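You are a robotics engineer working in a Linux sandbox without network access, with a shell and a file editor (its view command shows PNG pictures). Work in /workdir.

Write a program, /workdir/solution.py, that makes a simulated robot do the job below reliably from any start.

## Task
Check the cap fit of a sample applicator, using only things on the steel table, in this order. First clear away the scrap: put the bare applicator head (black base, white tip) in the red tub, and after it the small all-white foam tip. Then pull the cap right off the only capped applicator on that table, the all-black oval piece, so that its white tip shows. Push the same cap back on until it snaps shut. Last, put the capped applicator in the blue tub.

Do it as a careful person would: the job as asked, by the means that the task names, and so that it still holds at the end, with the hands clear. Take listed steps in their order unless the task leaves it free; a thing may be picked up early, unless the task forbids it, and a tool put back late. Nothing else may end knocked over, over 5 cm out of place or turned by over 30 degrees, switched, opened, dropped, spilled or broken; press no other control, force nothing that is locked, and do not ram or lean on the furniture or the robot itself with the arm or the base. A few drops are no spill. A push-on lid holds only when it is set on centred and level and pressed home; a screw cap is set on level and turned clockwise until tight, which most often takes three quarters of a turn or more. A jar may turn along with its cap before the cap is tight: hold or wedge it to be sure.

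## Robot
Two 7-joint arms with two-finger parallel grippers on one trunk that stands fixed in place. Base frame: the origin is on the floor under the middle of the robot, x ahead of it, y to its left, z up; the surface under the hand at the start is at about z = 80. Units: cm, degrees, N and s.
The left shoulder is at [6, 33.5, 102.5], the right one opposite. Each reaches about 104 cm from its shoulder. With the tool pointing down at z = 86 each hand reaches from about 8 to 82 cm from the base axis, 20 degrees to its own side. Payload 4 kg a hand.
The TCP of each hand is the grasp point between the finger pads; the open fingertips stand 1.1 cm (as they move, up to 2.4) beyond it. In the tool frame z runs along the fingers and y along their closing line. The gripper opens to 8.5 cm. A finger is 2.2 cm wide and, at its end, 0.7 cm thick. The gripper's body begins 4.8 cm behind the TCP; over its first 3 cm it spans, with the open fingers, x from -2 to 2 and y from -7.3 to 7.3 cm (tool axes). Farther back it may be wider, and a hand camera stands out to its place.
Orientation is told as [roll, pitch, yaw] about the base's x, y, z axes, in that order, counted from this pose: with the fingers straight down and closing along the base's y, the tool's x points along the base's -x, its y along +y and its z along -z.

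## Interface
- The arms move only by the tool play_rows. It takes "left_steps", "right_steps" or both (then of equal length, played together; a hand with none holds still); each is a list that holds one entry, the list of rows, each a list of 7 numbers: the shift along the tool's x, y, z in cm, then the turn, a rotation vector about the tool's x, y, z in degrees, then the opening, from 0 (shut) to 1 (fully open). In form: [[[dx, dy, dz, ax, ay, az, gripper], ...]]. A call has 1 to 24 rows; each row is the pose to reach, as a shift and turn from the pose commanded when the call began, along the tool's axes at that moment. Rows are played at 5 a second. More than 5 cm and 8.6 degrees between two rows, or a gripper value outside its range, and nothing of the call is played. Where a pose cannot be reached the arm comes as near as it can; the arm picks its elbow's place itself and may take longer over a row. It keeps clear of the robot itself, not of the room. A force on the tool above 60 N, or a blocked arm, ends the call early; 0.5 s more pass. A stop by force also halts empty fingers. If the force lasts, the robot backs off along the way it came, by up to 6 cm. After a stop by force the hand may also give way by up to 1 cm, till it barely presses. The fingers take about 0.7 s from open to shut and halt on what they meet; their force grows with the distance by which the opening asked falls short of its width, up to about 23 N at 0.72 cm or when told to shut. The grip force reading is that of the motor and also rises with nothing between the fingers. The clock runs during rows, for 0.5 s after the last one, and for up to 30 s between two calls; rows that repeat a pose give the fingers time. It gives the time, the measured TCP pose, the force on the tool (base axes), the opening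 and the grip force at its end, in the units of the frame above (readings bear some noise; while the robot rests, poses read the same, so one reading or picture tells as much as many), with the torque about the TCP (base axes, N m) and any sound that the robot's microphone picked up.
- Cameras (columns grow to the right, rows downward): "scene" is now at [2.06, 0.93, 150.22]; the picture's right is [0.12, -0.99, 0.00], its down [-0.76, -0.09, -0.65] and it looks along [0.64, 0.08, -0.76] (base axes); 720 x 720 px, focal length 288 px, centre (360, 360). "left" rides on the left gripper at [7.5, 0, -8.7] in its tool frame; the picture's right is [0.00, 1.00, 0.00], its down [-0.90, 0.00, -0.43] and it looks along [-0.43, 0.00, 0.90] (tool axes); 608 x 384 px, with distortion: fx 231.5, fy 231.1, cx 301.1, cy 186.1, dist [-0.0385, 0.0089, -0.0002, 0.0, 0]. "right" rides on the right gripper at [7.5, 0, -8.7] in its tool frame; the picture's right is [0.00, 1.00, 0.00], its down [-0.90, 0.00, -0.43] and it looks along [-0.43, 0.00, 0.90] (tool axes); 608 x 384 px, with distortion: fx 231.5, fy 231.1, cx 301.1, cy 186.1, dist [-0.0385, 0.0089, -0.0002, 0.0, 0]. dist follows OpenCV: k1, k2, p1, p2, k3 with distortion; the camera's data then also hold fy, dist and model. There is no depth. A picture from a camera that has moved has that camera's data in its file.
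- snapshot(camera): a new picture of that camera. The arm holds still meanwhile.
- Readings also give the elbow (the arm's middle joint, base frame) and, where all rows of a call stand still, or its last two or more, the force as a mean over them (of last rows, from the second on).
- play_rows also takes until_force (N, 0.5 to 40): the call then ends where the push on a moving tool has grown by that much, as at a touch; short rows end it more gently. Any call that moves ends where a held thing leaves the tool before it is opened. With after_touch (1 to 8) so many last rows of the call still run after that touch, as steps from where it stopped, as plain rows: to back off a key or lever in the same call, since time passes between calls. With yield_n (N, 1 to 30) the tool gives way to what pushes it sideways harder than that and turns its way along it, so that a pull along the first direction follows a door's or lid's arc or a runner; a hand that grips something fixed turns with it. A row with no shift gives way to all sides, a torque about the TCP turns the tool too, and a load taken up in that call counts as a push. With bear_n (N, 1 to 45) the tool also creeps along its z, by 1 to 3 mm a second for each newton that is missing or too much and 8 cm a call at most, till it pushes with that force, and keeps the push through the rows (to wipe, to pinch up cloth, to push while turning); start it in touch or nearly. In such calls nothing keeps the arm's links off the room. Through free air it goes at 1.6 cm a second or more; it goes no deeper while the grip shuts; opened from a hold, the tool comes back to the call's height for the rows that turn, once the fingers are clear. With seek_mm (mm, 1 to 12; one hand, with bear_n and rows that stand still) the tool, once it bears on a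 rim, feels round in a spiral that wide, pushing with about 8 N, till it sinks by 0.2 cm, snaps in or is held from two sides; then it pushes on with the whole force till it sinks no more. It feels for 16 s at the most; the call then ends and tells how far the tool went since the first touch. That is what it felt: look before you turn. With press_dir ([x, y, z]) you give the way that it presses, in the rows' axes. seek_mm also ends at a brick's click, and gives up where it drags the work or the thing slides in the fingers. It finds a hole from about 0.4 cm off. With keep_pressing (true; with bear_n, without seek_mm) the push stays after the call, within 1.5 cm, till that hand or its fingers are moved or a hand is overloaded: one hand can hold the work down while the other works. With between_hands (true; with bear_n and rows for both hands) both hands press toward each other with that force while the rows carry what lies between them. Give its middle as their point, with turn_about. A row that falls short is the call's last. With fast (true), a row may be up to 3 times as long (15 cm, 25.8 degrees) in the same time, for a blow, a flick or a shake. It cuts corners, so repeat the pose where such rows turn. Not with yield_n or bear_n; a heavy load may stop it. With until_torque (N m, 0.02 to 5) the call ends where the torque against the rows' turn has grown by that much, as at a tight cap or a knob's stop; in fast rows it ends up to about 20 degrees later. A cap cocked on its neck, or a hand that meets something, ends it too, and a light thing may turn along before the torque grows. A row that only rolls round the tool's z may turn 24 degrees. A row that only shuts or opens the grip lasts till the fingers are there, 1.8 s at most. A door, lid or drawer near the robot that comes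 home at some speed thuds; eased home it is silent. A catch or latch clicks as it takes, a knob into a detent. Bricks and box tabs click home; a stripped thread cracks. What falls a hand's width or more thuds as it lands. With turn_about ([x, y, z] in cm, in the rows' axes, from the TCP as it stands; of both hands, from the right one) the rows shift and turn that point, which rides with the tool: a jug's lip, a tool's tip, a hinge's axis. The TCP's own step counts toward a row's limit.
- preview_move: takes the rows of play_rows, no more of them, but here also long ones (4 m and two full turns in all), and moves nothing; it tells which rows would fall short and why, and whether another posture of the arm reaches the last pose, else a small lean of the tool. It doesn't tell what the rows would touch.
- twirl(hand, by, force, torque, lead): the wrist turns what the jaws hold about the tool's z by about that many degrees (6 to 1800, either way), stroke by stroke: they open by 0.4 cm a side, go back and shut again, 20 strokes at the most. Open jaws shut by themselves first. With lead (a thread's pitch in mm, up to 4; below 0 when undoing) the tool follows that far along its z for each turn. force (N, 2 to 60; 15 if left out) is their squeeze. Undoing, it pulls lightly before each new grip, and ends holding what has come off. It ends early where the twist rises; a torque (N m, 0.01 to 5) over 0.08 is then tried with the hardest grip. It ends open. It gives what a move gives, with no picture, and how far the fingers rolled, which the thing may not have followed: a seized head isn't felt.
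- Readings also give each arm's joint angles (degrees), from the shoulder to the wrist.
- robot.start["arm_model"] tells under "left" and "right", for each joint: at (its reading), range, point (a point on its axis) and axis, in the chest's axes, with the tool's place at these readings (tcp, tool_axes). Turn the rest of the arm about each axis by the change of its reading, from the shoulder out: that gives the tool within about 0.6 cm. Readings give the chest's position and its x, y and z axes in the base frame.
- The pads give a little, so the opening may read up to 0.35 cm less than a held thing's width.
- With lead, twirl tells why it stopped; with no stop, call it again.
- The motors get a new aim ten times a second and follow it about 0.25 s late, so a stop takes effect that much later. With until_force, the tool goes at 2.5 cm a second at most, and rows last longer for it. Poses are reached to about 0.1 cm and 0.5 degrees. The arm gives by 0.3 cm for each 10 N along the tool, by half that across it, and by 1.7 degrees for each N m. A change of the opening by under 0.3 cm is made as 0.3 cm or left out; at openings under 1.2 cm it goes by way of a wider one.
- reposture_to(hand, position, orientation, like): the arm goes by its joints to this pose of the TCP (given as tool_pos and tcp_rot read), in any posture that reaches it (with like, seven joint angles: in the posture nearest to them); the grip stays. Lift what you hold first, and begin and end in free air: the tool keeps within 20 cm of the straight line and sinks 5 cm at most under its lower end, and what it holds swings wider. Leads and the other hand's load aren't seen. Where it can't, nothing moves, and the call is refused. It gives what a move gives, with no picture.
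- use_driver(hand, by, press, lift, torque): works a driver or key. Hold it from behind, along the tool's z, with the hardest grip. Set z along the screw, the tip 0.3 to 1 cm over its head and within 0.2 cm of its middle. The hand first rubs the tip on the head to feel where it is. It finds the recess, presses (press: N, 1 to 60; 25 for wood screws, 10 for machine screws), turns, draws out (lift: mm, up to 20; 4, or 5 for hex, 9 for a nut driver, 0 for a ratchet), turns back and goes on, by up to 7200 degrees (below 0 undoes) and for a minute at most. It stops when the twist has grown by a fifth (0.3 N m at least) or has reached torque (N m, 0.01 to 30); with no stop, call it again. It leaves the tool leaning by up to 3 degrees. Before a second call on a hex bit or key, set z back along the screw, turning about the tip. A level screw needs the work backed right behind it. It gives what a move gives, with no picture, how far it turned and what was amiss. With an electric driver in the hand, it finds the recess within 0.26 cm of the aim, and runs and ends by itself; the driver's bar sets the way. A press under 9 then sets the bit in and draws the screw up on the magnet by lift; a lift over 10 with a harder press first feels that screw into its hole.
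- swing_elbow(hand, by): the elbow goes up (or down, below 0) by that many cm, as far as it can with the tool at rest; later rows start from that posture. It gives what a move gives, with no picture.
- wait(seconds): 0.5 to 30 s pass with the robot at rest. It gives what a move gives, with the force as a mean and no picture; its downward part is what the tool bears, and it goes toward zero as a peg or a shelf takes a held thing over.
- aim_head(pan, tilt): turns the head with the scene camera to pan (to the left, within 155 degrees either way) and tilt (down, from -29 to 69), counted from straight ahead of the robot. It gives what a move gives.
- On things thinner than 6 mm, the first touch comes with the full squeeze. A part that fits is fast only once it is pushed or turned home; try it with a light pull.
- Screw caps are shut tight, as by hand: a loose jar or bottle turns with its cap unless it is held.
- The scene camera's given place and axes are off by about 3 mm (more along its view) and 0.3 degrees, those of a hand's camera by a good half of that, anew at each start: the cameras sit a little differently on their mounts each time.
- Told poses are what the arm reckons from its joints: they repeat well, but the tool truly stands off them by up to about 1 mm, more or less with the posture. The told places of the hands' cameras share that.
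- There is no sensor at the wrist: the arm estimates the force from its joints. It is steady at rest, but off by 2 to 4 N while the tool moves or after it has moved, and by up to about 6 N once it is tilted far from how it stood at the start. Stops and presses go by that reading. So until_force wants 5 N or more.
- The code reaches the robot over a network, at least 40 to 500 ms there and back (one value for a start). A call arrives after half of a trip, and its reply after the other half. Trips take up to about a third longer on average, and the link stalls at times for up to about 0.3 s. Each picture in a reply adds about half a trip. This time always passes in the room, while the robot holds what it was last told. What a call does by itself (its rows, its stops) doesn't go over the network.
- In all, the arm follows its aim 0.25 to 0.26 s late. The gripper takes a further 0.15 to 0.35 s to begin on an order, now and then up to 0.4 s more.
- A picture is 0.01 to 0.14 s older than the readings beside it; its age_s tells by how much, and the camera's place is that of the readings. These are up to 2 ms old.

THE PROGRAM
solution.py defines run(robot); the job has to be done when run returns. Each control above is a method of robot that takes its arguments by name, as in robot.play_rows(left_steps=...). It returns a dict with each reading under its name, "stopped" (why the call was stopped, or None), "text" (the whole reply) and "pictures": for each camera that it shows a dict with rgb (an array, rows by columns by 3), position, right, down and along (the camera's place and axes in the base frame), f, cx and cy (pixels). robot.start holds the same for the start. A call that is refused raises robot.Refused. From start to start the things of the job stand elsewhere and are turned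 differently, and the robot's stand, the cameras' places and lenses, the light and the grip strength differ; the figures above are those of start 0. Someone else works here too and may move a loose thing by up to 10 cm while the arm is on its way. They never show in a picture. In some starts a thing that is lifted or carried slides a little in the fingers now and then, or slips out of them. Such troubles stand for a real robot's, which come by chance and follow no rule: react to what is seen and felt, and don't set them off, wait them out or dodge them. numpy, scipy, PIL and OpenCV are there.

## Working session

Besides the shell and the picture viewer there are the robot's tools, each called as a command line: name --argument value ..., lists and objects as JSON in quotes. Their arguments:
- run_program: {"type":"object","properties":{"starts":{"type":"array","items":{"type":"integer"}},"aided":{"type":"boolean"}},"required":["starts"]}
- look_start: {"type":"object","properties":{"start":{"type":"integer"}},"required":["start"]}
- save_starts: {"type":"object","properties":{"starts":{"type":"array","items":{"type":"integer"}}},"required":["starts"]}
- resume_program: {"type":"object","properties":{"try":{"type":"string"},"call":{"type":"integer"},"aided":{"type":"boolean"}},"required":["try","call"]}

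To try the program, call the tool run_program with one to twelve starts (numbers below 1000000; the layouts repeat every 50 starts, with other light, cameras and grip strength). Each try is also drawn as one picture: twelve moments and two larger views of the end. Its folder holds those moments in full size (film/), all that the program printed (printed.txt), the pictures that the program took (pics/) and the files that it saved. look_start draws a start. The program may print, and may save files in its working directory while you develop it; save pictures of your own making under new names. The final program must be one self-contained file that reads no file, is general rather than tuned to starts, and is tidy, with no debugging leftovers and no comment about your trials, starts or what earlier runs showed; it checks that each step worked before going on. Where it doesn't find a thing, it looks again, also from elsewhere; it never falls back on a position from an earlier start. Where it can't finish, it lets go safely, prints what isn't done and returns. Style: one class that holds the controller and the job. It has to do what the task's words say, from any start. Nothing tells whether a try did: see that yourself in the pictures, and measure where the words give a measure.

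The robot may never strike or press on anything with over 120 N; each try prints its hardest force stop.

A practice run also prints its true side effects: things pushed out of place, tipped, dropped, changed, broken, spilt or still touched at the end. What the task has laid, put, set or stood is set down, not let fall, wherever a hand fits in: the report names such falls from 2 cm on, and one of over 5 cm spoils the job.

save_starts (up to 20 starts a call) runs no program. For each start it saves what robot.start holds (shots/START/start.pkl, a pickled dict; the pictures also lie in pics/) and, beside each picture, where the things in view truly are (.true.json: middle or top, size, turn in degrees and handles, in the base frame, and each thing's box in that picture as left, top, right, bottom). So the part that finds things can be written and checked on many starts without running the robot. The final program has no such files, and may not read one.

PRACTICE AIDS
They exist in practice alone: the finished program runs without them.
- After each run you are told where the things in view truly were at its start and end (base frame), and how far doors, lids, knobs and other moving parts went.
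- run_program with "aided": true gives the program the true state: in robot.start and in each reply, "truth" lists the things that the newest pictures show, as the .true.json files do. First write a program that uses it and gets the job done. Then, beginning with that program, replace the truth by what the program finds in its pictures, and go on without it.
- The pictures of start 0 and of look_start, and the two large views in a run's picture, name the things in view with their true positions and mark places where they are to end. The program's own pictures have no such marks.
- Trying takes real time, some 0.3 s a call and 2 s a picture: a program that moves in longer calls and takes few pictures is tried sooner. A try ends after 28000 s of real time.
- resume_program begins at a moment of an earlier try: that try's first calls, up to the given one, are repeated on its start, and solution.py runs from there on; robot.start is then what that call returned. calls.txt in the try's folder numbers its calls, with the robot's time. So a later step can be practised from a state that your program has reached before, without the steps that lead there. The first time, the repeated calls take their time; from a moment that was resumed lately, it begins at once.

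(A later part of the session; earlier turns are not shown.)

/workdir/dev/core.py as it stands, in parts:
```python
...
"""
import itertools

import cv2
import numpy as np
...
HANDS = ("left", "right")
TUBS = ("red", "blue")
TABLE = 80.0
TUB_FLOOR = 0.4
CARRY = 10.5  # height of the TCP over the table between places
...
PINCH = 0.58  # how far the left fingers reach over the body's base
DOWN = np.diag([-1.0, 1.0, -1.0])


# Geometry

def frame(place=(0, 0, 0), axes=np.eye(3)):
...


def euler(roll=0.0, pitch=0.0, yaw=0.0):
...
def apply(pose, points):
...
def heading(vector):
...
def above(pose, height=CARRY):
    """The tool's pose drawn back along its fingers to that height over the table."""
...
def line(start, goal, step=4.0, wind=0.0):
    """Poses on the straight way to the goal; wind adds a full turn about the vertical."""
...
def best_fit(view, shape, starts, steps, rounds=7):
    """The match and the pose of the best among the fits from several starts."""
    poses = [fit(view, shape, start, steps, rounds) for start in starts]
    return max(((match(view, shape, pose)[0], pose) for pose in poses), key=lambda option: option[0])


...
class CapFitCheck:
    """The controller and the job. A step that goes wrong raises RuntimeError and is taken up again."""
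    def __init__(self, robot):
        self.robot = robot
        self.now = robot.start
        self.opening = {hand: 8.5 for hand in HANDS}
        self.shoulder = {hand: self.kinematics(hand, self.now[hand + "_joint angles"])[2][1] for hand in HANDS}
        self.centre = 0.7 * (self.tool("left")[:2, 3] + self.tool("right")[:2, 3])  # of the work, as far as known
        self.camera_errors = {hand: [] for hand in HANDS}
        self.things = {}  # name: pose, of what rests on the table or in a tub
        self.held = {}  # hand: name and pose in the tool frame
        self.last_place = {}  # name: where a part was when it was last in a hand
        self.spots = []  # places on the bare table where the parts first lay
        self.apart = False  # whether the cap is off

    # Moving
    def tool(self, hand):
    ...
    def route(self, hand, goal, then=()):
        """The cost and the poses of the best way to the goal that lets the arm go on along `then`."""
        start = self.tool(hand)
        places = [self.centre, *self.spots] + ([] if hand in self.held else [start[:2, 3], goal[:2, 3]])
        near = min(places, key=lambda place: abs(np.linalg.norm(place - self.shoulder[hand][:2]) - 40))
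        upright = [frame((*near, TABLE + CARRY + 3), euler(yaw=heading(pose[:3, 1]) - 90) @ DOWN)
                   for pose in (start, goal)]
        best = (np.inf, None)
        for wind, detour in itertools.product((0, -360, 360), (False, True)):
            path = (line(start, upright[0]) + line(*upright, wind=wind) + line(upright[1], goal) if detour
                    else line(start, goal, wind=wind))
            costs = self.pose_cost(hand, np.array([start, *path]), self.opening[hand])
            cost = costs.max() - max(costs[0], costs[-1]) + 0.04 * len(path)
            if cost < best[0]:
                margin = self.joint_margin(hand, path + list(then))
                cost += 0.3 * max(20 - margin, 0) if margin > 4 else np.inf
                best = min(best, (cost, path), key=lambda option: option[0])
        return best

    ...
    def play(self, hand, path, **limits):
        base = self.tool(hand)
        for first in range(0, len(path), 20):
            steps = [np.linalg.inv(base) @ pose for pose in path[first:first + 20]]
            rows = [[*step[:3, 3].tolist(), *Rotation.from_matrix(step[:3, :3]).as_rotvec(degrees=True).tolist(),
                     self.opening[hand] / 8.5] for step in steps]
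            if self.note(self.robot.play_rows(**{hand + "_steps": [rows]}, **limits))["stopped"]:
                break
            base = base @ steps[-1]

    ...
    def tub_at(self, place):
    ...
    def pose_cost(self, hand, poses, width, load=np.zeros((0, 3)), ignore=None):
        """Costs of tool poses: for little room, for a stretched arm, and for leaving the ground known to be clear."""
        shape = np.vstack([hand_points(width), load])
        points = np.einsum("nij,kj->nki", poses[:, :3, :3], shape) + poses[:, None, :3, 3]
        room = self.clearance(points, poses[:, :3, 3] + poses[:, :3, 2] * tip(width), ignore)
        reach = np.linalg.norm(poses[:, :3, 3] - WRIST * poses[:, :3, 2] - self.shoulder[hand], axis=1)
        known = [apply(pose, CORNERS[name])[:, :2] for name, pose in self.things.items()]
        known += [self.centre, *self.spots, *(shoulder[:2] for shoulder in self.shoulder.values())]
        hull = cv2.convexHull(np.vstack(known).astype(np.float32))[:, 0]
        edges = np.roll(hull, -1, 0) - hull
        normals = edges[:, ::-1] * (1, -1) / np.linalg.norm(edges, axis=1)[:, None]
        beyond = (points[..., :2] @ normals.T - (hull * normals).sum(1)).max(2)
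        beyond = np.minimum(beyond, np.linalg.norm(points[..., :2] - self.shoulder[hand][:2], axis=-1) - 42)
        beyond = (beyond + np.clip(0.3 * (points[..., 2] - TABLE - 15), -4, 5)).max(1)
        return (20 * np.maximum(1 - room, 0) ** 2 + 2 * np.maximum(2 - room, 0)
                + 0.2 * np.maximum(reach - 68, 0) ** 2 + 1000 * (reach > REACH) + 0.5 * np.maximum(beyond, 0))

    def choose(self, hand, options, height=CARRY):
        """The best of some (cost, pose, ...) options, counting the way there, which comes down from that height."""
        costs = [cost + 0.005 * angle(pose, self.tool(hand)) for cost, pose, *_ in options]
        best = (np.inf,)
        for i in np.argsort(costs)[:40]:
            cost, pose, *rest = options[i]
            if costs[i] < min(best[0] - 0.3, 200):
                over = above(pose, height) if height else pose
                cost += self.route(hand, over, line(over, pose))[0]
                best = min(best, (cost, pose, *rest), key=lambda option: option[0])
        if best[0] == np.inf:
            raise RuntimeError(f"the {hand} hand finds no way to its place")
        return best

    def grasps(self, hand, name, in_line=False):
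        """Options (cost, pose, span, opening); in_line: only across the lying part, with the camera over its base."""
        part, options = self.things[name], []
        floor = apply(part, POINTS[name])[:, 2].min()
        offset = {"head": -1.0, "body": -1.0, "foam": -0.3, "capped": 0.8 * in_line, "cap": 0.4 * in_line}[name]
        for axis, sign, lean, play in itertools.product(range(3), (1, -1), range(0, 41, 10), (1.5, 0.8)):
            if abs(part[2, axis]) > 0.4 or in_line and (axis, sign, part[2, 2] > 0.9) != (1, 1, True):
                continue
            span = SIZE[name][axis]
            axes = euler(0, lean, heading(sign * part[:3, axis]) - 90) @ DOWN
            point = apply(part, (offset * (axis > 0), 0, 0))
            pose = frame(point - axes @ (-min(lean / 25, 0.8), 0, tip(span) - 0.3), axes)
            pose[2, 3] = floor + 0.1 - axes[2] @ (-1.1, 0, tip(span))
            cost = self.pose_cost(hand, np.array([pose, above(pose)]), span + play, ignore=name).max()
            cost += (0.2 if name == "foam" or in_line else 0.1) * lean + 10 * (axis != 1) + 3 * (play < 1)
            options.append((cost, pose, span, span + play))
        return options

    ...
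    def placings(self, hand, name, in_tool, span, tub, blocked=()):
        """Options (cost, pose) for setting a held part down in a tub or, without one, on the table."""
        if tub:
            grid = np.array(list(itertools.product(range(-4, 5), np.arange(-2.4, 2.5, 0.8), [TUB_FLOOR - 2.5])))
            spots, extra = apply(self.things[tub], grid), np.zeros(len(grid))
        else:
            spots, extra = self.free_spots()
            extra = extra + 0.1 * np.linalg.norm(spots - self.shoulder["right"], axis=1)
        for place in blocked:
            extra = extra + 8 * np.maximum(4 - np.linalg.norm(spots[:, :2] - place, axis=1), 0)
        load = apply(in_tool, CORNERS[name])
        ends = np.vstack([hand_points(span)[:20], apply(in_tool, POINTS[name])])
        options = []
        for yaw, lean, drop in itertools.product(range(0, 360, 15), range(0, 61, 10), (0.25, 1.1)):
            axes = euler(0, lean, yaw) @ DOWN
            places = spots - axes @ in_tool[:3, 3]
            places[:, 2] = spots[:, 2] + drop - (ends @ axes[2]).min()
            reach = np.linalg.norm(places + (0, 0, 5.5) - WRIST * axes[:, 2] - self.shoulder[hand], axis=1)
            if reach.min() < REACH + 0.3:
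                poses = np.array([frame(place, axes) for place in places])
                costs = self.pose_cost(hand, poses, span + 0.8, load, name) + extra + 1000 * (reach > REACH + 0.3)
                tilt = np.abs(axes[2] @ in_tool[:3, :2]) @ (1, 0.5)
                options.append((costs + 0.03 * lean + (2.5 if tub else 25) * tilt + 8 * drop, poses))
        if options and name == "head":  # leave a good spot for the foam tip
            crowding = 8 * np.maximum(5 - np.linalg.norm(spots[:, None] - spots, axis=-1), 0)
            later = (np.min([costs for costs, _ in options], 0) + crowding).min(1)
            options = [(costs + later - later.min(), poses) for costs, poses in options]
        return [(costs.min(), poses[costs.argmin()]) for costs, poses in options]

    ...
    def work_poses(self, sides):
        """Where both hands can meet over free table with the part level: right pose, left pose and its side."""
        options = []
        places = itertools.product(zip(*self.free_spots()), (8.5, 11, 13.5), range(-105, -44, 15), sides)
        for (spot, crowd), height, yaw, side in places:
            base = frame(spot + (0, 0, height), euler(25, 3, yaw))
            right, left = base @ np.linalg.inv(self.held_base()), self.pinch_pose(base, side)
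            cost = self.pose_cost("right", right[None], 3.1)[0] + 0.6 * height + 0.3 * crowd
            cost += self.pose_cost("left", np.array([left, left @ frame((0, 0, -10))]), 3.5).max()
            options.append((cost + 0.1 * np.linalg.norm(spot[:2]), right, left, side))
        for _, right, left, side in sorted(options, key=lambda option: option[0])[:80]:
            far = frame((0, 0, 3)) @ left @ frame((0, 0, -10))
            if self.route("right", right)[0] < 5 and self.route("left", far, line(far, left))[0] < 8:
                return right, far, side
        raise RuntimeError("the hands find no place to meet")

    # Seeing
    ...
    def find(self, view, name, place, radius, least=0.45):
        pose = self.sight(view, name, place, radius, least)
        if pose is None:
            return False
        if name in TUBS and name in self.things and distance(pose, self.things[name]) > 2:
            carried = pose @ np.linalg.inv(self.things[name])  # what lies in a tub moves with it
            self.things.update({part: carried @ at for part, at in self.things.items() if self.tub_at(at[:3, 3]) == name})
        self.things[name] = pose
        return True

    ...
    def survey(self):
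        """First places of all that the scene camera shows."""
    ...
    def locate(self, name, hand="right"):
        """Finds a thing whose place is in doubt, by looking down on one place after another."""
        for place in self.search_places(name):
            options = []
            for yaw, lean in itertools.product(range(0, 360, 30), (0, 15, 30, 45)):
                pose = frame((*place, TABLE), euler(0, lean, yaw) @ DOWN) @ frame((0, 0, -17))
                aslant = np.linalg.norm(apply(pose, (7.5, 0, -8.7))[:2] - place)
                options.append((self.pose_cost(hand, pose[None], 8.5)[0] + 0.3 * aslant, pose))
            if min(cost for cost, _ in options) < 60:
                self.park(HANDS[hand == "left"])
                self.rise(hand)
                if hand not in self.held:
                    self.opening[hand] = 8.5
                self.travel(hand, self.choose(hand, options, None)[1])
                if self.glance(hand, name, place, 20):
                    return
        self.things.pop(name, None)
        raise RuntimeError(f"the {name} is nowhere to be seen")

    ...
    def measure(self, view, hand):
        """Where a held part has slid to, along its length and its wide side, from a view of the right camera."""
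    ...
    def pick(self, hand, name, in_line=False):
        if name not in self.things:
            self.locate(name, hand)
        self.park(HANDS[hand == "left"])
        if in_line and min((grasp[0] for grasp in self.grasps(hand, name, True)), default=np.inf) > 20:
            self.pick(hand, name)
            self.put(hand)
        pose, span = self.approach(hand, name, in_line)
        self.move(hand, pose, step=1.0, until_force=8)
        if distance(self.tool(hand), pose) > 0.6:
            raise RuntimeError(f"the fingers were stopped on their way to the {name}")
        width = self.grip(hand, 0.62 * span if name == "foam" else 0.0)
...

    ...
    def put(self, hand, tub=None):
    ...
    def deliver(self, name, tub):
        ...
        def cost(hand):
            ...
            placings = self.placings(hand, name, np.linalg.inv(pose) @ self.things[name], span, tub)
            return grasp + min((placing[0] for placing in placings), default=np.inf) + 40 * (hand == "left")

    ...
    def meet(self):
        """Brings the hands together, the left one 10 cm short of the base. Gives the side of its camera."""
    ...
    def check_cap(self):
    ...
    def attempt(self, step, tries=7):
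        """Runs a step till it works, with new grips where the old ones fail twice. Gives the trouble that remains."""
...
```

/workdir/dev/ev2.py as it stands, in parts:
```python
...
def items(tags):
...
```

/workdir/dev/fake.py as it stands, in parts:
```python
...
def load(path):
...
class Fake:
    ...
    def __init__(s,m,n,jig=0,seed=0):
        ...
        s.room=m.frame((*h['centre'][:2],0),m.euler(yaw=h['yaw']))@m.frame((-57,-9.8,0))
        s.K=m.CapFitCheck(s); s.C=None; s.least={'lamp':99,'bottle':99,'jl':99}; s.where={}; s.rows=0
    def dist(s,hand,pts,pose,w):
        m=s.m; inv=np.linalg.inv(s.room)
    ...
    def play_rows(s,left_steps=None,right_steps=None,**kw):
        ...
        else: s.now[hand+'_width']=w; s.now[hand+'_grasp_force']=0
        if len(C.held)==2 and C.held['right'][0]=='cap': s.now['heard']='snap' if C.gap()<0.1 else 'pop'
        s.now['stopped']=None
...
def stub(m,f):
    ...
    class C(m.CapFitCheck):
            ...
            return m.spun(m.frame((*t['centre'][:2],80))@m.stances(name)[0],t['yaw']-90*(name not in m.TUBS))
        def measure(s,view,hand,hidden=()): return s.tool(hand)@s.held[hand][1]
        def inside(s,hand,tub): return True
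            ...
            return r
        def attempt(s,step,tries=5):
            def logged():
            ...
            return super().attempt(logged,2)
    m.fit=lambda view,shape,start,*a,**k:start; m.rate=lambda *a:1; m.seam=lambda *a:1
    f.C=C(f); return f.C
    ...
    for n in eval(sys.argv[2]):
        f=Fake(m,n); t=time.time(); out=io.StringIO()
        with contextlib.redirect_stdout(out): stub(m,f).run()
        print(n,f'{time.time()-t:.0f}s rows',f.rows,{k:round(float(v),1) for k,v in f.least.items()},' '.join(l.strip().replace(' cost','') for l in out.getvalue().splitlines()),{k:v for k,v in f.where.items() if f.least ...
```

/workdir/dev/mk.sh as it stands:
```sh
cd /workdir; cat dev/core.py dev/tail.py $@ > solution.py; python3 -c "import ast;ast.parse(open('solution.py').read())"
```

```bash
cd /workdir && python3 - <<'EOF'
s=open('dev/core.py').read()
def rep(a,b):
    global s
    assert s.count(a)==1,(s.count(a),a)
    s=s.replace(a,b)
rep('''        upright = [frame((*near, TABLE + CARRY + 3), euler(yaw=heading(pose[:3, 1]) - 90) @ DOWN)
                   for pose in (start, goal)]
        best = (np.inf, None)
        for wind, detour in itertools.product((0, -360, 360), (False, True)):
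            path = (line(start, upright[0]) + line(*upright, wind=wind) + line(upright[1], goal) if detour
                    else line(start, goal, wind=wind))
''','''        best = (np.inf, None)
        for wind, via in itertools.product((0, -360, 360), (None, near, self.centre)):
            if via is None:
                path = line(start, goal, wind=wind)
            else:  # upright, turning on the spot
                first, second = (frame((*via, TABLE + CARRY + 3), euler(yaw=heading(pose[:3, 1]) - 90) @ DOWN)
                                 for pose in (start, goal))
                path = line(start, first) + line(first, second, wind=wind) + line(second, goal)
''')
rep('40 * (hand == "left")','100 * (hand == "left")')
open('dev/core.py','w').write(s)
s=open('dev/fake.py').read()
rep('''        s.K=m.CapFitCheck(s)''','''        if jig: s.jiggle(jig,seed*100+n)
        s.K=m.CapFitCheck(s)''')
rep('''    def dist(s,hand''','''    def jiggle(s,mode,seed):
        m=s.m; rng=np.random.default_rng(seed); names=["applicator head","spare white tip","capped applicator","reject tub","sample tub"]
        def poly(t,n,grow=0):
            size=(15,10.5) if 'tub' in n else (3.1,5)
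            return (tuple(map(float,t['centre'][:2])),(size[0]+grow,size[1]+grow),float(t['yaw']))
        import cv2
        while True:
            n=names[rng.integers(5 if mode==1 else 3)]; t=dict(s.T[n]); c=np.array(t['centre'],float)
            if mode==1: c[:2]+=rng.uniform(6,10)*m.euler(yaw=rng.uniform(0,360))[:2,0]
            else:
                c[:2]+=rng.uniform(0,1)*(np.array(s.T['sample tub' if 'cap' in n else 'reject tub']['centre'][:2])-c[:2])+rng.normal(0,5,2); t['yaw']=rng.uniform(0,360)
            t['centre']=c.tolist(); r=m.apply(np.linalg.inv(s.room),c); R=8 if 'tub' in n else 3
            if r[0]<45+R or r[0]>105-R or np.hypot(r[0]-91.9,r[1]-32)<8.5+R or np.hypot(r[0]-89.6,r[1]+8)<5+R or r[1]<-36+R: continue
            if any(cv2.rotatedRectangleIntersection(poly(t,n,1),poly(s.T[o],o))[0] for o in names if o!=n): continue
            s.T[n]=t; s.jig=(n.split()[0],r[:2].round().tolist(),round(t['yaw'])); return
    def dist(s,hand''')
rep("f=Fake(m,n); t=","f=Fake(m,n,*map(int,sys.argv[3:])); t=")
rep("print(n,f'{time","print(n,getattr(f,'jig',''),f'{time")
rep("def measure(s,view,hand,hidden=()): return s.tool(hand)@s.held[hand][1]","def measure(s,view,hand): pass")
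rep("m.fit=lambda","m.without=lambda *a:None; m.fit=lambda")
rep("def attempt(s,step,tries=5)","def attempt(s,step,tries=7)")
rep("""        if len(C.held)==2 and C.held['right'][0]=='cap': s.now""","""        if len(C.held)==2 and C.held['right'][0]=='cap': s.now""")
open('dev/fake.py','w').write(s)
EOF
cat > dev/allfake.sh <<'EOF'
export OMP_NUM_THREADS=1; cd /workdir; python3 dev/fake.py $1 "range(0,25)" $2 $3 > /tmp/f1.txt 2>&1 & python3 dev/fake.py $1 "range(25,50)" $2 $3 > /tmp/f2.txt 2>&1; wait; cat /tmp/f1.txt /tmp/f2.txt | sed "s/'//g; s/pick //g; s/\.0,/,/g; s/\.0\]/]/g; s/, /,/g; s/work \[[^]]*\] [-0-9]* [-0-9]*//; s/rows //; s/{}//" | cut -c1-330
EOF
time sh dev/allfake.sh dev/core.py 1 0
```

```text
0 (reject,[84,7],57) 19s 325 {lamp: 7.8,bottle: 2.8,jl: 9.5} r 20 r 20 r 18 r 17  {bottle: (right,[82,5,85],[-0,40,-135])}
1 (capped,[53,-1],0) 19s 340 {lamp: 11,bottle: 10.6,jl: 14.6} r 20 r 19 r 12 r 12  
2 (spare,[58,-1],0) 13s 359 {lamp: 11.7,bottle: 7.9,jl: 13.8} r 29 r 29 r 23 r 23  
3 (applicator,[64,14],0) 15s 307 {lamp: 6.6,bottle: 12.9,jl: 15.4} r 37 r 37 r 26 r 26  
4 (reject,[86,13],-89) 12s 355 {lamp: 7.6,bottle: 6.7,jl: 11.0} r 42 r 42 r 41 r 40  
5 (sample,[69,-22],172) 18s 369 {lamp: 10.9,bottle: 5.2,jl: 8.9} r 16 r 16  
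6 (capped,[50,-10],-45) 24s 295 {lamp: 1.6,bottle: 11.5,jl: 7.3} r 16 r 15  {lamp: (right,[68,-41,90],[0,6.7,-145])}
7 (reject,[71,10],65) 24s 270 {lamp: 8.2,bottle: 10.9,jl: 15.1} r 17 r 16  
8 (reject,[72,9],20) 18s 305 {lamp: 8,bottle: 6.9,jl: 9.0} r 19 r 18 r 19 r 18 r 17 r 17  
9 (capped,[51,-15],0) 9s 326 {lamp: 7.7,bottle: 7.8,jl: 15.8} r 47 r 47 r 44 r 44  
10 (sample,[67,-18],172) 17s 394 {lamp: 12.9,bottle: 7.9,jl: 12.2} r 20 r 19 r 14 r 14 r 14 r 13  
11 (applicator,[56,2],-45) 23s 305 {lamp: 4.3,bottle: 7.6,jl: 11.4} r 18 r 18  
12 (capped,[64,-4],0) 22s 304 {lamp: 6.5,bottle: 11.7,jl: 6.4} r 26 r 25 r 26 r 26  
13 (sample,[79,-21],32) 10s 344 {lamp: 12.9,bottle: 7.2,jl: 14.0} r 52 r 51 r 30 r 30  r 21 r 20 
14 (capped,[55,-18],-45) 28s 280 {lamp: 10.5,bottle: 4.6,jl: 12.0} r 19 r 18  
15 (reject,[77,4],-62) 23s 268 {lamp: 9.7,bottle: 1.1,jl: 15.3} r 18 r 17  {bottle: (right,[69,-58,90],[0,0,120])}
16 (capped,[63,-6],0) 34s 396 {lamp: 10.9,bottle: 7.1,jl: 12.0} r 16 r 16 r 13 r 12 r 16 r 30 r 30  
17 (capped,[51,-15],0) 17s 346 {lamp: 9.1,bottle: 11.1,jl: 13.7} r 18 r 17 r 22 r 21 r 16 r 16  
18 (sample,[73,-10],135) 13s 304 {lamp: 9.2,bottle: 7.1,jl: 9.0} r 26 r 26 r 25 r 24  
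19 (capped,[56,-1],0) 15s 349 {lamp: 4.6,bottle: 2.9,jl: 14.2} r 16 r 16 r 14 r 13  {bottle: (right,[84,-13,89],[0,30,180])}
20 (sample,[76,-19],-30) 24s 294 {lamp: 3.9,bottle: 5.1,jl: 9.0} r 13 r 25 r 24 r 13 r 13  {lamp: (right,[69,10,89],[0,20,-105])}
21 (spare,[61,-5],0) 25s 386 {lamp: 6.8,bottle: 5.7,jl: 8.2} r 27 r 26  
22 (reject,[81,15],164) 14s 328 {lamp: 3.6,bottle: 10.1,jl: 16.6} r 27 r 26 r 24 r 24  {lamp: (left,[60,4,93],[39.7,11.4,164.1])}
23 (applicator,[63,16],0) 11s 327 {lamp: 10.8,bottle: 8,jl: 15.5} r 51 r 51 r 26 r 26  
24 (spare,[56,-0],0) 15s 328 {lamp: 10.1,bottle: 5.7,jl: 14.5} r 16 r 16 r 17 r 17  r 14 r 13 
25 (capped,[58,-4],0) 29s 334 {lamp: 6.5,bottle: 9.2,jl: 9.7} r 17 r 16  
26 (capped,[60,-18],0) 13s 361 {lamp: 4.3,bottle: 6.8,jl: 11.7} r 22 r 22 r 21 r 20  r 16 r 15 
27 (applicator,[62,15],0) 16s 306 {lamp: 9.2,bottle: 10,jl: 8.9} r 27 r 27 r 14 r 14  
28 (sample,[75,-19],-89) 15s 382 {lamp: 12.9,bottle: 5,jl: 12.0} r 18 r 18  
29 (sample,[69,-18],96) 18s 350 {lamp: 8.4,bottle: 3.9,jl: 12.5} r 25 r 25 r 17 r 17  {bottle: (right,[81,12,91],[0,50,-120])}
30 (applicator,[63,14],0) 16s 325 {lamp: 7.4,bottle: 11.2,jl: 9.9} r 17 r 14 r 29 r 29 r 12 r 12 r 17 r 17 r 12  r 12 
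31 (capped,[59,-16],-45) 22s 301 {lamp: 5,bottle: 4.8,jl: 16.0} r 17 r 17  
32 (sample,[53,-19],166) 16s 346 {lamp: 3.7,bottle: 11.5,jl: 17.5} r 22 r 21 r 26 r 26  {lamp: (left,[60,4,93],[39.7,11.4,164.1])}
33 (sample,[84,-21],88) 24s 328 {lamp: 10.4,bottle: 2,jl: 11.3} r 17 r 17  {bottle: (right,[53,-75,83],[0,0,0])}
34 (applicator,[51,17],-45) 23s 290 {lamp: 5.6,bottle: 3.8,jl: 8.7} r 20 r 19  {bottle: (right,[47,-65,91],[1.1,0.1,142.2])}
35 (spare,[71,9],0) 19s 330 {lamp: 7.4,bottle: 1.7,jl: 8.5} r 19 r 19 r 17 r 17 r 22 r 22  {bottle: (right,[81,3,90],[0,40,-120])}
36 (spare,[69,-2],0) 14s 345 {lamp: 12.8,bottle: 6.1,jl: 6.1} r 21 r 20 r 16 r 15  
37 (applicator,[65,13],0) 12s 305 {lamp: 3.1,bottle: 9.3,jl: 16.0} r 38 r 38 r 24 r 24  {lamp: (left,[62,2,93],[39.7,11.4,164.1])}
38 (spare,[62,-4],0) 19s 323 {lamp: 5.4,bottle: 12.8,jl: 8.4} r 17 r 16 r 17 r 17  
39 (sample,[72,-14],6) 16s 349 {lamp: 12.7,bottle: 4.8,jl: 16.8} r 20 r 19  r 15 r 14 
40 (reject,[81,9],0) 14s 355 {lamp: 10,bottle: 8,jl: 16.2} r 25 r 24 r 23 r 23  
41 (reject,[78,20],82) 14s 360 {lamp: 2.6,bottle: 9.5,jl: 7.0} r 19 r 19 r 26 r 25  {lamp: (right,[83,13,91],[0,40,-150])}
42 (capped,[59,-19],0) 16s 334 {lamp: 3.7,bottle: 4.8,jl: 11.8} r 23 r 23 r 18 r 18  {lamp: (left,[56,3,93],[39.7,11.4,164])}
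43 (capped,[61,-5],-45) 20s 297 {lamp: 5.5,bottle: 7.7,jl: 17.3} r 18 r 18  
44 (applicator,[55,19],-45) 24s 260 {lamp: 1.8,bottle: 3.9,jl: 12.1} r 18 r 18 r 12  {lamp: (right,[65,-34,90],[0,0,64.3]),bottle: (right,[55,-60,83],[0,0,-75])}
45 (capped,[49,-15],0) 15s 324 {lamp: 6.8,bottle: 11.9,jl: 18.0} r 18 r 18 r 13 r 13  
46 (capped,[52,-6],-45) 25s 293 {lamp: 10.5,bottle: 3.7,jl: 9.7} r 17 r 17  {bottle: (right,[62,-53,90],[0,20,-135])}
47 (applicator,[48,12],0) 15s 356 {lamp: 11.9,bottle: 6.5,jl: 10.6} r 29 r 28  
48 (applicator,[49,9],0) 13s 352 {lamp: 3.7,bottle: 12.8,jl: 5.7} r 41 r 40 r 31 r 31  {lamp: (right,[87,10,91],[0,50,180])}
49 (applicator,[50,15],0) 16s 331 {lamp: 11.7,bottle: 5,jl: 8.2} r 18 r 17  r 13 r 13 
real	7m38.950s
user	14m53.839s
sys	0m3.116s
```

```bash
cd /workdir && python3 - <<'EOF'
s=open('dev/core.py').read()
def rep(a,b):
    global s
    assert s.count(a)==1,(s.count(a),a)
    s=s.replace(a,b)
rep('''        start = self.tool(hand)
        places = [self.centre, *self.spots] + ([] if hand in self.held else [start[:2, 3], goal[:2, 3]])
''','''        start, other_place = self.tool(hand), self.tool(OTHER[hand])[:2, 3]
        places = [place for place in (self.centre, *self.spots) if np.linalg.norm(place - other_place) > 30]
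        if hand not in self.held or not places:  # a load is kept over the table
            places += [start[:2, 3], goal[:2, 3]]
''')
rep("(None, near, self.centre)):","(None, near, places[0])):")
s=s.replace('HANDS[hand == "left"]','OTHER[hand]')
rep('''TUBS = ("red", "blue")
''','''OTHER = {"left": "right", "right": "left"}
TUBS = ("red", "blue")
''')
rep('''            if name not in self.things:
                self.locate(name)
            self.pick(min(HANDS, key=cost), name)
''','''            if name not in self.things:
                self.locate(name)
            if self.tub_at(self.things[name][:3, 3]) == tub:  # it fell in: it is set down anew if it can be had
                self.fallen_in.append(name)
                if self.fallen_in.count(name) > 3:
                    return
            self.pick(min(HANDS, key=cost), name)
''')
rep('''        self.apart = False  # whether the cap is off
''','''        self.fallen_in = []  # a name for each try to take a part out of its own tub
        self.apart = False  # whether the cap is off
''')
rep('''            self.things.update({part: carried @ at for part, at in self.things.items() if self.tub_at(at[:3, 3]) == name})
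''','''            for part in [part for part, at in self.things.items() if part != name and self.tub_at(at[:3, 3]) == name]:
                self.things[part] = carried @ self.things[part]
''')
open('dev/core.py','w').write(s)
EOF
awk 'length>120{print FILENAME": "FNR}' dev/core.py; python3 -m pyflakes dev/core.py 2>&1 | head; sed -n '/^    def attempt/,$p' dev/core.py; time sh dev/allfake.sh dev/core.py 2 0 | sed -E 's/ r [0-9]+//g' | grep -E "TROUBLE|Stop|Error| l [0-9]|: \("
```

```text
python3.13: No module named pyflakes
    def attempt(self, step, tries=7):
        """Runs a step till it works, with new grips where the old ones fail twice. Gives the trouble that remains."""
        trouble, stuck = None, False
        for _ in range(tries):
            before = [self.holding(hand) for hand in HANDS]
            try:
                if trouble:
                    self.withdraw()
                if stuck:
                    self.set_down()
                return step()
            except (RuntimeError, self.robot.Refused) as error:
                stuck = trouble and not stuck and before == [self.holding(hand) for hand in HANDS]
                trouble = error
        return trouble

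    def run(self):
        steps = [("looking over the table", self.survey),
                 ("putting the bare head in the red tub", lambda: self.deliver("head", "red")),
                 ("putting the foam tip in the red tub", lambda: self.deliver("foam", "red")),
                 ("pulling the cap off and snapping it back on", self.check_cap),
                 ("putting the applicator in the blue tub", lambda: self.deliver("capped", "blue"))]
        for i, (_, step) in enumerate(steps):
            trouble = self.attempt(step)
            if trouble:
                print(f"Stopped: {trouble}. Not done: " + "; ".join(text for text, _ in steps[i:]) + ".")
                self.attempt(self.withdraw)
                self.attempt(self.set_down)
                break
        for hand in HANDS:
            self.attempt(lambda: self.park(hand))


def run(robot):
    CapFitCheck(robot).run()
0 (spare,[78,-1],12) 15s 308 {lamp: 7.8,bottle: 3.3,jl: 9.4}  {bottle: (right,[78,-1,83],[0,20,-167.9])}
4 (capped,[60,-9],314) 14s 342 {lamp: 3.9,bottle: 6.7,jl: 7.3}  {lamp: (right,[84,17,90],[0,50,-165])}
6 (spare,[60,-3],243) 21s 296 {lamp: 1.6,bottle: 11.5,jl: 15.8}  {lamp: (right,[68,-41,90],[0,6.7,-145])}
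13 (capped,[81,-20],198) 7s 244 {lamp: 12.9,bottle: 4.9,jl: 16.8} TROUBLE the right hand finds no way to its place TROUBLE the right hand finds no way to its place Stopped: the right hand finds no way to its place. Not done: pulling the cap off and snapping it back on; putting the applic
19 (applicator,[62,14],40) 14s 346 {lamp: 4.6,bottle: 2.9,jl: 10.4}  {bottle: (right,[84,-13,84],[0,30,180])}
20 (applicator,[53,6],250) 26s 297 {lamp: 3.5,bottle: 11.4,jl: 6.1}  {lamp: (right,[70,10,89],[0,20,-135])}
22 (applicator,[74,22],119) 18s 302 {lamp: -5.9,bottle: 13,jl: 15.0} l 35 l 34 l 24 l 23  {lamp: (left,[76,23,90],[0,31,132.5])}
26 (applicator,[61,9],305) 12s 378 {lamp: 3.3,bottle: 6.8,jl: 12.0}  {lamp: (right,[81,11,91],[0,40,-180])}
29 (capped,[66,-14],47) 18s 396 {lamp: 8,bottle: 3.9,jl: 7.3}  {bottle: (right,[81,12,91],[0,50,-120])}
33 (spare,[65,5],73) 26s 294 {lamp: 10.4,bottle: 3.4,jl: 15.3}  {bottle: (right,[64,-53,85],[0,30,-150])}
34 (applicator,[85,20],174) 24s 296 {lamp: 2.2,bottle: 3.9,jl: 19.0}  {lamp: (right,[81,-45,82],[0,10,174.3]),bottle: (right,[61,-52,96],[0,6.8,118.8])}
35 (spare,[56,3],326) 23s 328 {lamp: 7.4,bottle: 1.7,jl: 8.5}  {bottle: (right,[83,6,90],[0,40,-120])}
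41 (capped,[64,-21],122) 19s 436 {lamp: 3.6,bottle: 9.5,jl: 7.3}  {lamp: (right,[77,10,89],[0,30,-165])}
44 (capped,[59,-5],58) 24s 270 {lamp: 5.7,bottle: 3.9,jl: 11.5}  {bottle: (right,[55,-60,83],[0,0,-75])}
real	7m39.713s
user	15m7.345s
sys	0m1.514s
```

```bash
cd /workdir && sed -i 's/range(3), (1, -1), range(0, 41, 10), (1.5, 0.8)/range(3), (1, -1), range(0, 51, 10), (1.5, 0.8)/' dev/core.py && sed 's/+ 0.5 \* np.maximum(beyond, 0))/+ np.maximum(beyond, 0))/' dev/core.py > dev/core_b.py && export OMP_NUM_THREADS=1 && (python3 dev/fake.py dev/core.py "[13,22]" 2 0; python3 dev/fake.py dev/core.py "[6,19,35,44,20,34,29,41,4,26,0,33]") > /tmp/a.txt & (cd /workdir; export OMP_NUM_THREADS=1; sleep 1; python3 dev/fake.py dev/core_b.py "[13,22]" 2 0; python3 dev/fake.py dev/core_b.py "[6,19,35,44,20,34,29,41,4,26,0,33]") > /tmp/b.txt; wait; for f in /tmp/a.txt /tmp/b.txt; do sed "s/'//g; s/\.0,/,/g; s/\.0\]/]/g; s/, /,/g; s/work \[[^]]*\] [-0-9]* [-0-9]*//; s/rows //; s/{}//" $f | sed -E 's/ r [0-9]+//g' | cut -c1-200; echo; done
```

```text
13 (capped,[81,-20],198) 7s 244 {lamp: 12.9,bottle: 4.9,jl: 16.8} TROUBLE the right hand finds no way to its place TROUBLE the right hand finds no way to its place Stopped: the right hand finds no way
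22 (applicator,[74,22],119) 18s 307 {lamp: -4,bottle: 13,jl: 14.6} l 33 l 33 l 22 l 21  {lamp: (left,[75,24,90],[0,35.5,135.5])}
6  22s 307 {lamp: 1.6,bottle: 11.5,jl: 15.8}  {lamp: (right,[68,-41,90],[0,6.7,-145])}
19  15s 347 {lamp: 4.6,bottle: 2.9,jl: 16.0}  {bottle: (right,[84,-13,84],[0,30,180])}
35  19s 335 {lamp: 7,bottle: 1.7,jl: 9.9}  {bottle: (right,[83,6,90],[0,40,-120])}
44  24s 267 {lamp: 5.7,bottle: 3.9,jl: 14.0}  {bottle: (right,[55,-60,83],[0,0,-75])}
20  25s 307 {lamp: 3.9,bottle: 11.4,jl: 9.0}  {lamp: (right,[69,10,89],[0,20,-105])}
34  23s 285 {lamp: 7.5,bottle: 4.1,jl: 16.4}  
29  15s 328 {lamp: 7.4,bottle: 3.9,jl: 11.0}  {bottle: (right,[81,12,91],[0,50,-120])}
41  18s 341 {lamp: 3.6,bottle: 10,jl: 6.5}  {lamp: (right,[77,10,89],[0,30,-165])}
4  14s 353 {lamp: 3.9,bottle: 6.7,jl: 11.0}  {lamp: (right,[84,17,90],[0,50,-165])}
26  13s 352 {lamp: 4.4,bottle: 6.8,jl: 15.9}  
0  15s 319 {lamp: 7.8,bottle: 6.4,jl: 9.5}  
33  26s 334 {lamp: 10.4,bottle: 5.1,jl: 15.3}  

13 (capped,[81,-20],198) 7s 249 {lamp: 12.9,bottle: 4.9,jl: 16.8} TROUBLE the right hand finds no way to its place TROUBLE the right hand finds no way to its place Stopped: the right hand finds no way
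22 (applicator,[74,22],119) 19s 301 {lamp: -8,bottle: 13,jl: 14.6} l 45 l 45 l 24 l 24  {lamp: (left,[77,25,90],[0,30,118.6])}
6  24s 360 {lamp: 5,bottle: 8.2,jl: 15.8}  
19  60s 201 {lamp: 4.6,bottle: 11.8,jl: 24.2} TROUBLE the hands find no place to meet TROUBLE the hands find no place to meet Stopped: the hands find no place to meet. Not done: pulling the cap off an
35  64s 187 {lamp: 10.3,bottle: 1.7,jl: 19.2} TROUBLE the hands find no place to meet TROUBLE the hands find no place to meet Stopped: the hands find no place to meet. Not done: pulling the cap off an
44  24s 292 {lamp: 5.9,bottle: 7,jl: 14.0}  
20  69s 189 {lamp: 3.9,bottle: 16.8,jl: 25.3} TROUBLE the hands find no place to meet TROUBLE the hands find no place to meet Stopped: the hands find no place to meet. Not done: pulling the cap off an
34  23s 285 {lamp: 6.3,bottle: 3,jl: 16.4}  {bottle: (right,[69,-53,91],[-0,30,-150])}
29  61s 188 {lamp: 12.3,bottle: 3.9,jl: 23.1} TROUBLE the hands find no place to meet TROUBLE the hands find no place to meet Stopped: the hands find no place to meet. Not done: pulling the cap off an
41  55s 187 {lamp: 3.6,bottle: 12.1,jl: 24.4} TROUBLE the hands find no place to meet TROUBLE the hands find no place to meet Stopped: the hands find no place to meet. Not done: pulling the cap off an
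4  49s 197 {lamp: 3.9,bottle: 13.1,jl: 24.8} TROUBLE the hands find no place to meet TROUBLE the hands find no place to meet Stopped: the hands find no place to meet. Not done: pulling the cap off and
26  48s 218 {lamp: 5,bottle: 13.8,jl: 21.2} TROUBLE the hands find no place to meet TROUBLE the hands find no place to meet Stopped: the hands find no place to meet. Not done: pulling the cap off and 
0  51s 195 {lamp: 7.8,bottle: 6.4,jl: 19.9} TROUBLE the hands find no place to meet TROUBLE the hands find no place to meet Stopped: the hands find no place to meet. Not done: pulling the cap off and 
33  21s 328 {lamp: 11.5,bottle: 4.1,jl: 15.3}  
```

```bash
cd /workdir && python3 - <<'EOF'
s=open('dev/core.py').read()
def rep(a,b):
    global s
    assert s.count(a)==1,(s.count(a),a)
    s=s.replace(a,b)
rep('''        for _, right, left, side in sorted(options, key=lambda option: option[0])[:80]:
            far = frame((0, 0, 3)) @ left @ frame((0, 0, -10))
            if self.route("right", right)[0] < 5 and self.route("left", far, line(far, left))[0] < 8:
                return right, far, side
        raise RuntimeError("the hands find no place to meet")
''','''        best = (np.inf,)
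        for cost, right, left, side in sorted(options, key=first)[:80]:
            if cost < min(best[0] - 8, 200):
                far = frame((0, 0, 3)) @ left @ frame((0, 0, -10))
                cost += self.route("right", right)[0] + self.route("left", far, line(far, left))[0]
                best = min(best, (cost, right, far, side), key=first)
        if best[0] == np.inf:
            raise RuntimeError("the hands find no place to meet")
        return best[1:]
''')
rep('''                first, second = (frame((*via, TABLE + CARRY + 3), euler(yaw=heading(pose[:3, 1]) - 90) @ DOWN)
                                 for pose in (start, goal))
                path = line(start, first) + line(first, second, wind=wind) + line(second, goal)
''','''                before, after = (frame((*via, TABLE + CARRY + 3), euler(yaw=heading(pose[:3, 1]) - 90) @ DOWN)
                                 for pose in (start, goal))
                path = line(start, before) + line(before, after, wind=wind) + line(after, goal)
''')
s=s.replace("key=lambda option: option[0]","key=first")
rep('''        for first in range(0, len(path), 20):
            steps = [np.linalg.inv(base) @ pose for pose in path[first:first + 20]]''','''        for done in range(0, len(path), 20):
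            steps = [np.linalg.inv(base) @ pose for pose in path[done:done + 20]]''')
rep('''import itertools
''','''import itertools
import operator
''')
rep('''DOWN = np.diag([-1.0, 1.0, -1.0])
''','''DOWN = np.diag([-1.0, 1.0, -1.0])

first = operator.itemgetter(0)
''')
open('dev/core.py','w').write(s)
EOF
cat > /tmp/t10.py <<'EOF'
import sys; sys.path.insert(0,'/workdir/dev')
from fake import *
import traceback
m=load('/workdir/dev/core.py'); f=Fake(m,13,2,0); C=stub(m,f)
C.survey(); C.things.pop('head'); C.things.pop('foam'); print({k:(v[:2,3].round(),round(m.heading(v[:3,0]))) for k,v in C.things.items()})
print([(round(g[0]),g[2],round(np.degrees(np.arccos(-g[1][2,2])))) for g in sorted(C.grasps('right','capped'),key=m.first)[:5]])
try: C.check_cap()
except RuntimeError: traceback.print_exc()
for n in (0,19,6,35):
    f=Fake(m,n); C=stub(m,f); C.survey(); C.things.pop('head'); C.things.pop('foam'); C.pick('right','capped',True)
    r0=C.route
    def route(hand,*a):
        r=r0(hand,*a); print(hand[0],round(r[0],1),end=' '); return r
    C.route=route; C.meet(); print()
EOF
OMP_NUM_THREADS=1 python3 /tmp/t10.py 2>&1 | grep -v "\^" | cut -c1-400
```

```text
Traceback (most recent call last):
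  File "/tmp/t10.py", line 7, in <module>
    try: C.check_cap()
  File "/workdir/dev/core.py", line 1017, in check_cap
    self.pull_cap()
  File "/workdir/dev/core.py", line 942, in pull_cap
    self.pick("right", "capped", in_line=True)
  File "/workdir/dev/core.py", line 834, in pick
    pose, span = self.approach(hand, name, in_line)
  File "/workdir/dev/core.py", line 810, in approach
    _, pose, span, self.opening[hand] = self.choose(hand, self.grasps(hand, name, in_line))
  File "/workdir/dev/fake.py", line 91, in choose
    r=super().choose(hand,options,height)
  File "/workdir/dev/core.py", line 569, in choose
    raise RuntimeError(f"the {hand} hand finds no way to its place")
RuntimeError: the right hand finds no way to its place
{'red': (array([92.,  8.]), 11), 'blue': (array([ 86., -12.]), 32), 'capped': (array([ 91., -20.]), 108)}
[(140, np.float64(5.0), 30), (154, np.float64(5.0), 30), (183, np.float64(5.0), 40), (185, np.float64(5.0), 40), (253, np.float64(5.0), 50)]
r 144
r 140
r 0.3 l 7.5 work [57.0, -2.0, 8.0] -60 1
r 0.3 l 7.5 
r 0.4 l 9.4 r 0.4 l 9.1 r 0.4 l 9.4 r 0.4 l 8.7 r 0.3 l 6.9 work [62.0, -3.0, 8.0] -60 -1
r 0.3 l 6.9 
r 0.4 l 7.5 work [43.0, -45.0, 8.0] -75 1
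r 0.4 l 7.1 
r 0.4 l inf r 0.4 l inf r 0.4 l inf r 0.3 l 8.5 r 0.4 l inf r 0.4 l inf r 0.4 l inf r 0.3 l 8.7 r 0.3 l 6.8 work [58.0, -8.0, 8.0] -60 1
r 0.3 l 6.8 
```

```bash
cd /workdir && cat > /tmp/t10.py <<'EOF'
import sys; sys.path.insert(0,'/workdir/dev')
from fake import *
m=load('/workdir/dev/core.py'); f=Fake(m,13,2,0); C=stub(m,f)
C.survey(); C.things.pop('head'); C.things.pop('foam')
C.pick('right','capped'); C.put('right'); print({k:(v[:3,3].round(),round(m.heading(v[:3,0]))) for k,v in C.things.items()}, f.now['right_joint angles'], f.now['right_tcp_rot'])
G=sorted(C.grasps('right','capped',True),key=m.first)
print([(round(g[0]),round(np.degrees(np.arccos(-g[1][2,2]))),C.route('right',m.above(g[1]),m.line(m.above(g[1]),g[1]))[0]) for g in G[:6]])
EOF
OMP_NUM_THREADS=1 python3 /tmp/t10.py 2>&1 | grep -v "\^" | cut -c1-600
```

```text
r 144
r 140
{'red': (array([92.,  8., 82.]), 11), 'blue': (array([ 86., -12.,  82.]), 32), 'capped': (array([68.,  8., 81.]), 120)} [30.080330110510058, 41.58816805737403, -8.009271189565476, 81.07487454165474, 16.183084791744257, 28.471178954276873, -16.91883005898689] [0.0, 30.0, -150.0]
[(1017, 0, inf), (1020, 0, inf), (1024, 10, inf), (1027, 10, inf), (1033, 20, inf), (1036, 20, inf)]
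```

```bash
cd /workdir && python3 - <<'EOF'
s=open('dev/core.py').read()
def rep(a,b):
    global s
    assert s.count(a)==1,(s.count(a),a)
    s=s.replace(a,b)
rep('''            extra = extra + 0.1 * np.linalg.norm(spots - self.shoulder["right"], axis=1)
''','''            away = np.linalg.norm(spots[:, :2] - self.shoulder["right"][:2], axis=1)
            extra = extra + 0.1 * away + 3 * np.maximum(away - 67, 0)  # the right hand can take it there, upright
''')
open('dev/core.py','w').write(s)
EOF
OMP_NUM_THREADS=1 python3 /tmp/t10.py 2>&1 | cut -c1-400; sed 's/+ 0.5 \* np.maximum(beyond, 0))/+ np.maximum(beyond, 0))/' dev/core.py > dev/core_b.py
cp dev/core.py solution.py
(sh dev/allfake.sh dev/core.py > /tmp/all_a.txt; sh dev/allfake.sh dev/core_b.py > /tmp/all_b.txt) > /dev/null 2>&1 &
echo started
```

```text
r 144
r 140
r 34
{'red': (array([92.,  8., 82.]), 11), 'blue': (array([ 86., -12.,  82.]), 32), 'capped': (array([68.,  8., 81.]), 120)} [30.080330110510058, 41.58816805737403, -8.009271189565476, 81.07487454165474, 16.183084791744257, 28.471178954276873, -16.91883005898689] [0.0, 30.0, -150.0]
[(1017, 0, inf), (1020, 0, inf), (1024, 10, inf), (1027, 10, inf), (1033, 20, inf), (1036, 20, inf)]
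started
```

run_program --starts '[206,219,235,221,228,223]'

```text
start 206: the program ran to its end; ended at 162 s after 86 calls; force stops 0; side effects: none; picture: runs/020_start206/film.png
truly, at the start (base frame, cm): applicator head middle [54.3, -33.3, 80.7], turned -45.0 degrees; reject tub middle [72.9, -47.6, 82.5], turned -117.0 degrees; spare white tip middle [53.7, -42.4, 80.6], turned -45.0 degrees; capped applicator middle [40.2, -47.5, 80.9], turned -45.0 degrees; sample tub middle [38.1, -66.1, 82.5], turned -68.0 degrees; black cap middle [39.7, -48.0, 80.9], turned -45.0 degrees; spray bottle trigger middle [67.4, -66.4, 102.5], turned to -0.0 degrees (shut 0.0, open 20.0); spray bottle middle [64.8, -69.0, 93.5], turned -135.0 degrees
truly, at the end (base frame, cm): applicator head middle [72.0, -50.2, 81.1], turned 32.0 degrees; reject tub middle [72.9, -47.6, 82.5], turned -117.0 degrees; spare white tip middle [75.2, -46.7, 81.0], turned 89.0 degrees; capped applicator middle [37.6, -66.4, 81.3], turned 120.0 degrees; sample tub middle [38.1, -66.1, 82.5], turned -68.0 degrees; black cap middle [38.2, -66.0, 81.3], turned 120.0 degrees; empty tray middle [12.5, -87.4, 80.7], turned -135.0 degrees; spray bottle trigger middle [67.4, -66.4, 102.5], turned to -0.0 degrees (shut 0.0, open 20.0); ink pad middle [48.1, -90.5, 80.8], turned -45.0 degrees; spray bottle middle [64.8, -69.0, 93.5], turned -135.0 degrees
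truly, parts that move: spray bottle trigger turns from 0 (shut) to 20 (open) degrees: -0 at the start, -0 to -0 on the way, -0 at the end; inspection lamp switch slides from 0 (shut) to 2 (open) mm: -0 at the start, -0 to -0 on the way, -0 at the end

start 219: the program ran to its end; ended at 194 s after 87 calls; force stops 0; side effects: none; picture: runs/020_start219/film.png
truly, at the start (base frame, cm): applicator head middle [62.0, 4.8, 80.7], turned 0.0 degrees; reject tub middle [78.9, 8.6, 82.5], turned 176.0 degrees; spare white tip middle [68.0, -2.0, 80.6], turned 0.0 degrees; capped applicator middle [62.0, -15.2, 80.9], turned 0.0 degrees; sample tub middle [84.3, -13.3, 82.5], turned 97.0 degrees; black cap middle [62.0, -15.9, 80.9], turned 0.0 degrees
truly, at the end (base frame, cm): applicator head middle [81.7, 10.4, 81.1], turned -37.0 degrees; reject tub middle [78.9, 8.6, 82.5], turned 176.0 degrees; spare white tip middle [77.3, 9.4, 81.0], turned -66.0 degrees; capped applicator middle [85.4, -13.4, 81.3], turned -89.0 degrees; sample tub middle [84.3, -13.3, 82.5], turned 97.0 degrees; empty tray middle [70.6, -63.0, 80.7], turned -90.0 degrees
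truly, parts that move: spray bottle trigger turns from 0 (shut) to 20 (open) degrees: -0 at the start, -0 to -0 on the way, -0 at the end; inspection lamp switch slides from 0 (shut) to 2 (open) mm: -0 at the start, -0 to -0 on the way, -0 at the end

start 235: the program ran to its end; ended at 153 s after 85 calls; force stops 0; side effects: none; picture: runs/020_start235/film.png
truly, at the start (base frame, cm): applicator head middle [57.0, 9.8, 80.7], turned 0.0 degrees; reject tub middle [81.5, 6.6, 82.5], turned -8.0 degrees; spare white tip middle [63.0, 3.0, 80.6], turned 0.0 degrees; capped applicator middle [57.0, -10.2, 80.9], turned 0.0 degrees; sample tub middle [62.0, -23.9, 82.5], turned 150.0 degrees; black cap middle [57.0, -10.9, 80.9], turned 0.0 degrees
truly, at the end (base frame, cm): applicator head middle [83.5, 6.9, 81.1], turned -30.0 degrees; reject tub middle [81.5, 6.6, 82.5], turned -8.0 degrees; spare white tip middle [81.0, 8.0, 81.0], turned -84.0 degrees; capped applicator middle [61.7, -24.4, 81.3], turned 150.0 degrees; sample tub middle [62.0, -23.9, 82.5], turned 151.0 degrees; empty tray middle [65.6, -58.0, 80.7], turned -90.0 degrees; black cap middle [62.1, -23.8, 81.3], turned 150.0 degrees
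truly, parts that move: spray bottle trigger turns from 0 (shut) to 20 (open) degrees: -0 at the start, -0 to -0 on the way, -0 at the end; inspection lamp switch slides from 0 (shut) to 2 (open) mm: -0 at the start, -0 to -0 on the way, -0 at the end

start 221: the program ran to its end; ended at 188 s after 99 calls; force stops 0; side effects: none; picture: runs/020_start221/film.png
truly, at the start (base frame, cm): applicator head middle [57.0, 4.8, 80.7], turned 0.0 degrees; reject tub middle [77.7, 1.0, 82.5], turned 164.0 degrees; spare white tip middle [63.0, -2.0, 80.6], turned 0.0 degrees; capped applicator middle [57.0, -15.2, 80.9], turned 0.0 degrees; sample tub middle [69.3, -20.9, 82.5], turned 143.0 degrees; black cap middle [57.0, -15.9, 80.9], turned 0.0 degrees
truly, at the end (base frame, cm): applicator head middle [80.9, 1.4, 81.1], turned 150.0 degrees; reject tub middle [77.7, 1.0, 82.5], turned 164.0 degrees; spare white tip middle [76.4, 3.5, 81.0], turned -17.0 degrees; capped applicator middle [69.5, -20.7, 81.3], turned -30.0 degrees; sample tub middle [69.3, -20.9, 82.5], turned 143.0 degrees; empty tray middle [65.6, -63.0, 80.7], turned -90.0 degrees
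truly, parts that move: spray bottle trigger turns from 0 (shut) to 20 (open) degrees: -0 at the start, -0 to -0 on the way, -0 at the end; inspection lamp switch slides from 0 (shut) to 2 (open) mm: -0 at the start, -0 to -0 on the way, -0 at the end

start 228: the program ran to its end; ended at 198 s after 101 calls; force stops 0; side effects: none; picture: runs/020_start228/film.png
truly, at the start (base frame, cm): applicator head middle [62.0, 4.8, 80.7], turned 0.0 degrees; reject tub middle [83.6, -5.7, 82.5], turned -93.0 degrees; spare white tip middle [68.0, -2.0, 80.6], turned 0.0 degrees; capped applicator middle [62.0, -15.2, 80.9], turned 0.0 degrees; sample tub middle [70.8, -21.3, 82.5], turned -89.0 degrees; black cap middle [62.0, -15.9, 80.9], turned 0.0 degrees
truly, at the end (base frame, cm): applicator head middle [84.0, -3.9, 81.1], turned -89.0 degrees; reject tub middle [83.6, -5.7, 82.5], turned -93.0 degrees; capped applicator middle [71.0, -21.3, 81.3], turned -89.0 degrees; sample tub middle [70.8, -21.3, 82.5], turned -89.0 degrees; empty tray middle [70.6, -63.0, 80.7], turned -90.0 degrees
truly, parts that move: spray bottle trigger turns from 0 (shut) to 20 (open) degrees: -0 at the start, -0 to -0 on the way, -0 at the end; inspection lamp switch slides from 0 (shut) to 2 (open) mm: -0 at the start, -0 to -0 on the way, -0 at the end

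start 223: the program ran to its end; ended at 151 s after 86 calls; force stops 0; side effects: none; picture: runs/020_start223/film.png
truly, at the start (base frame, cm): applicator head middle [67.0, 4.8, 80.7], turned 0.0 degrees; reject tub middle [90.5, 5.2, 82.5], turned 53.0 degrees; spare white tip middle [73.0, -2.0, 80.6], turned 0.0 degrees; capped applicator middle [67.0, -15.2, 80.9], turned 0.0 degrees; sample tub middle [80.0, -20.8, 82.5], turned 144.0 degrees
truly, at the end (base frame, cm): applicator head middle [89.3, 3.1, 81.1], turned -56.0 degrees; reject tub middle [90.5, 5.2, 82.5], turned 53.0 degrees; spare white tip middle [93.1, 5.4, 81.0], turned -62.0 degrees; capped applicator middle [80.3, -20.6, 81.3], turned -44.0 degrees; sample tub middle [80.0, -20.8, 82.5], turned 144.0 degrees
truly, parts that move: spray bottle trigger turns from 0 (shut) to 20 (open) degrees: -0 at the start, -0 to -0 on the way, -0 at the end; inspection lamp switch slides from 0 (shut) to 2 (open) mm: -0 at the start, -0 to -0 on the way, -0 at the end
```

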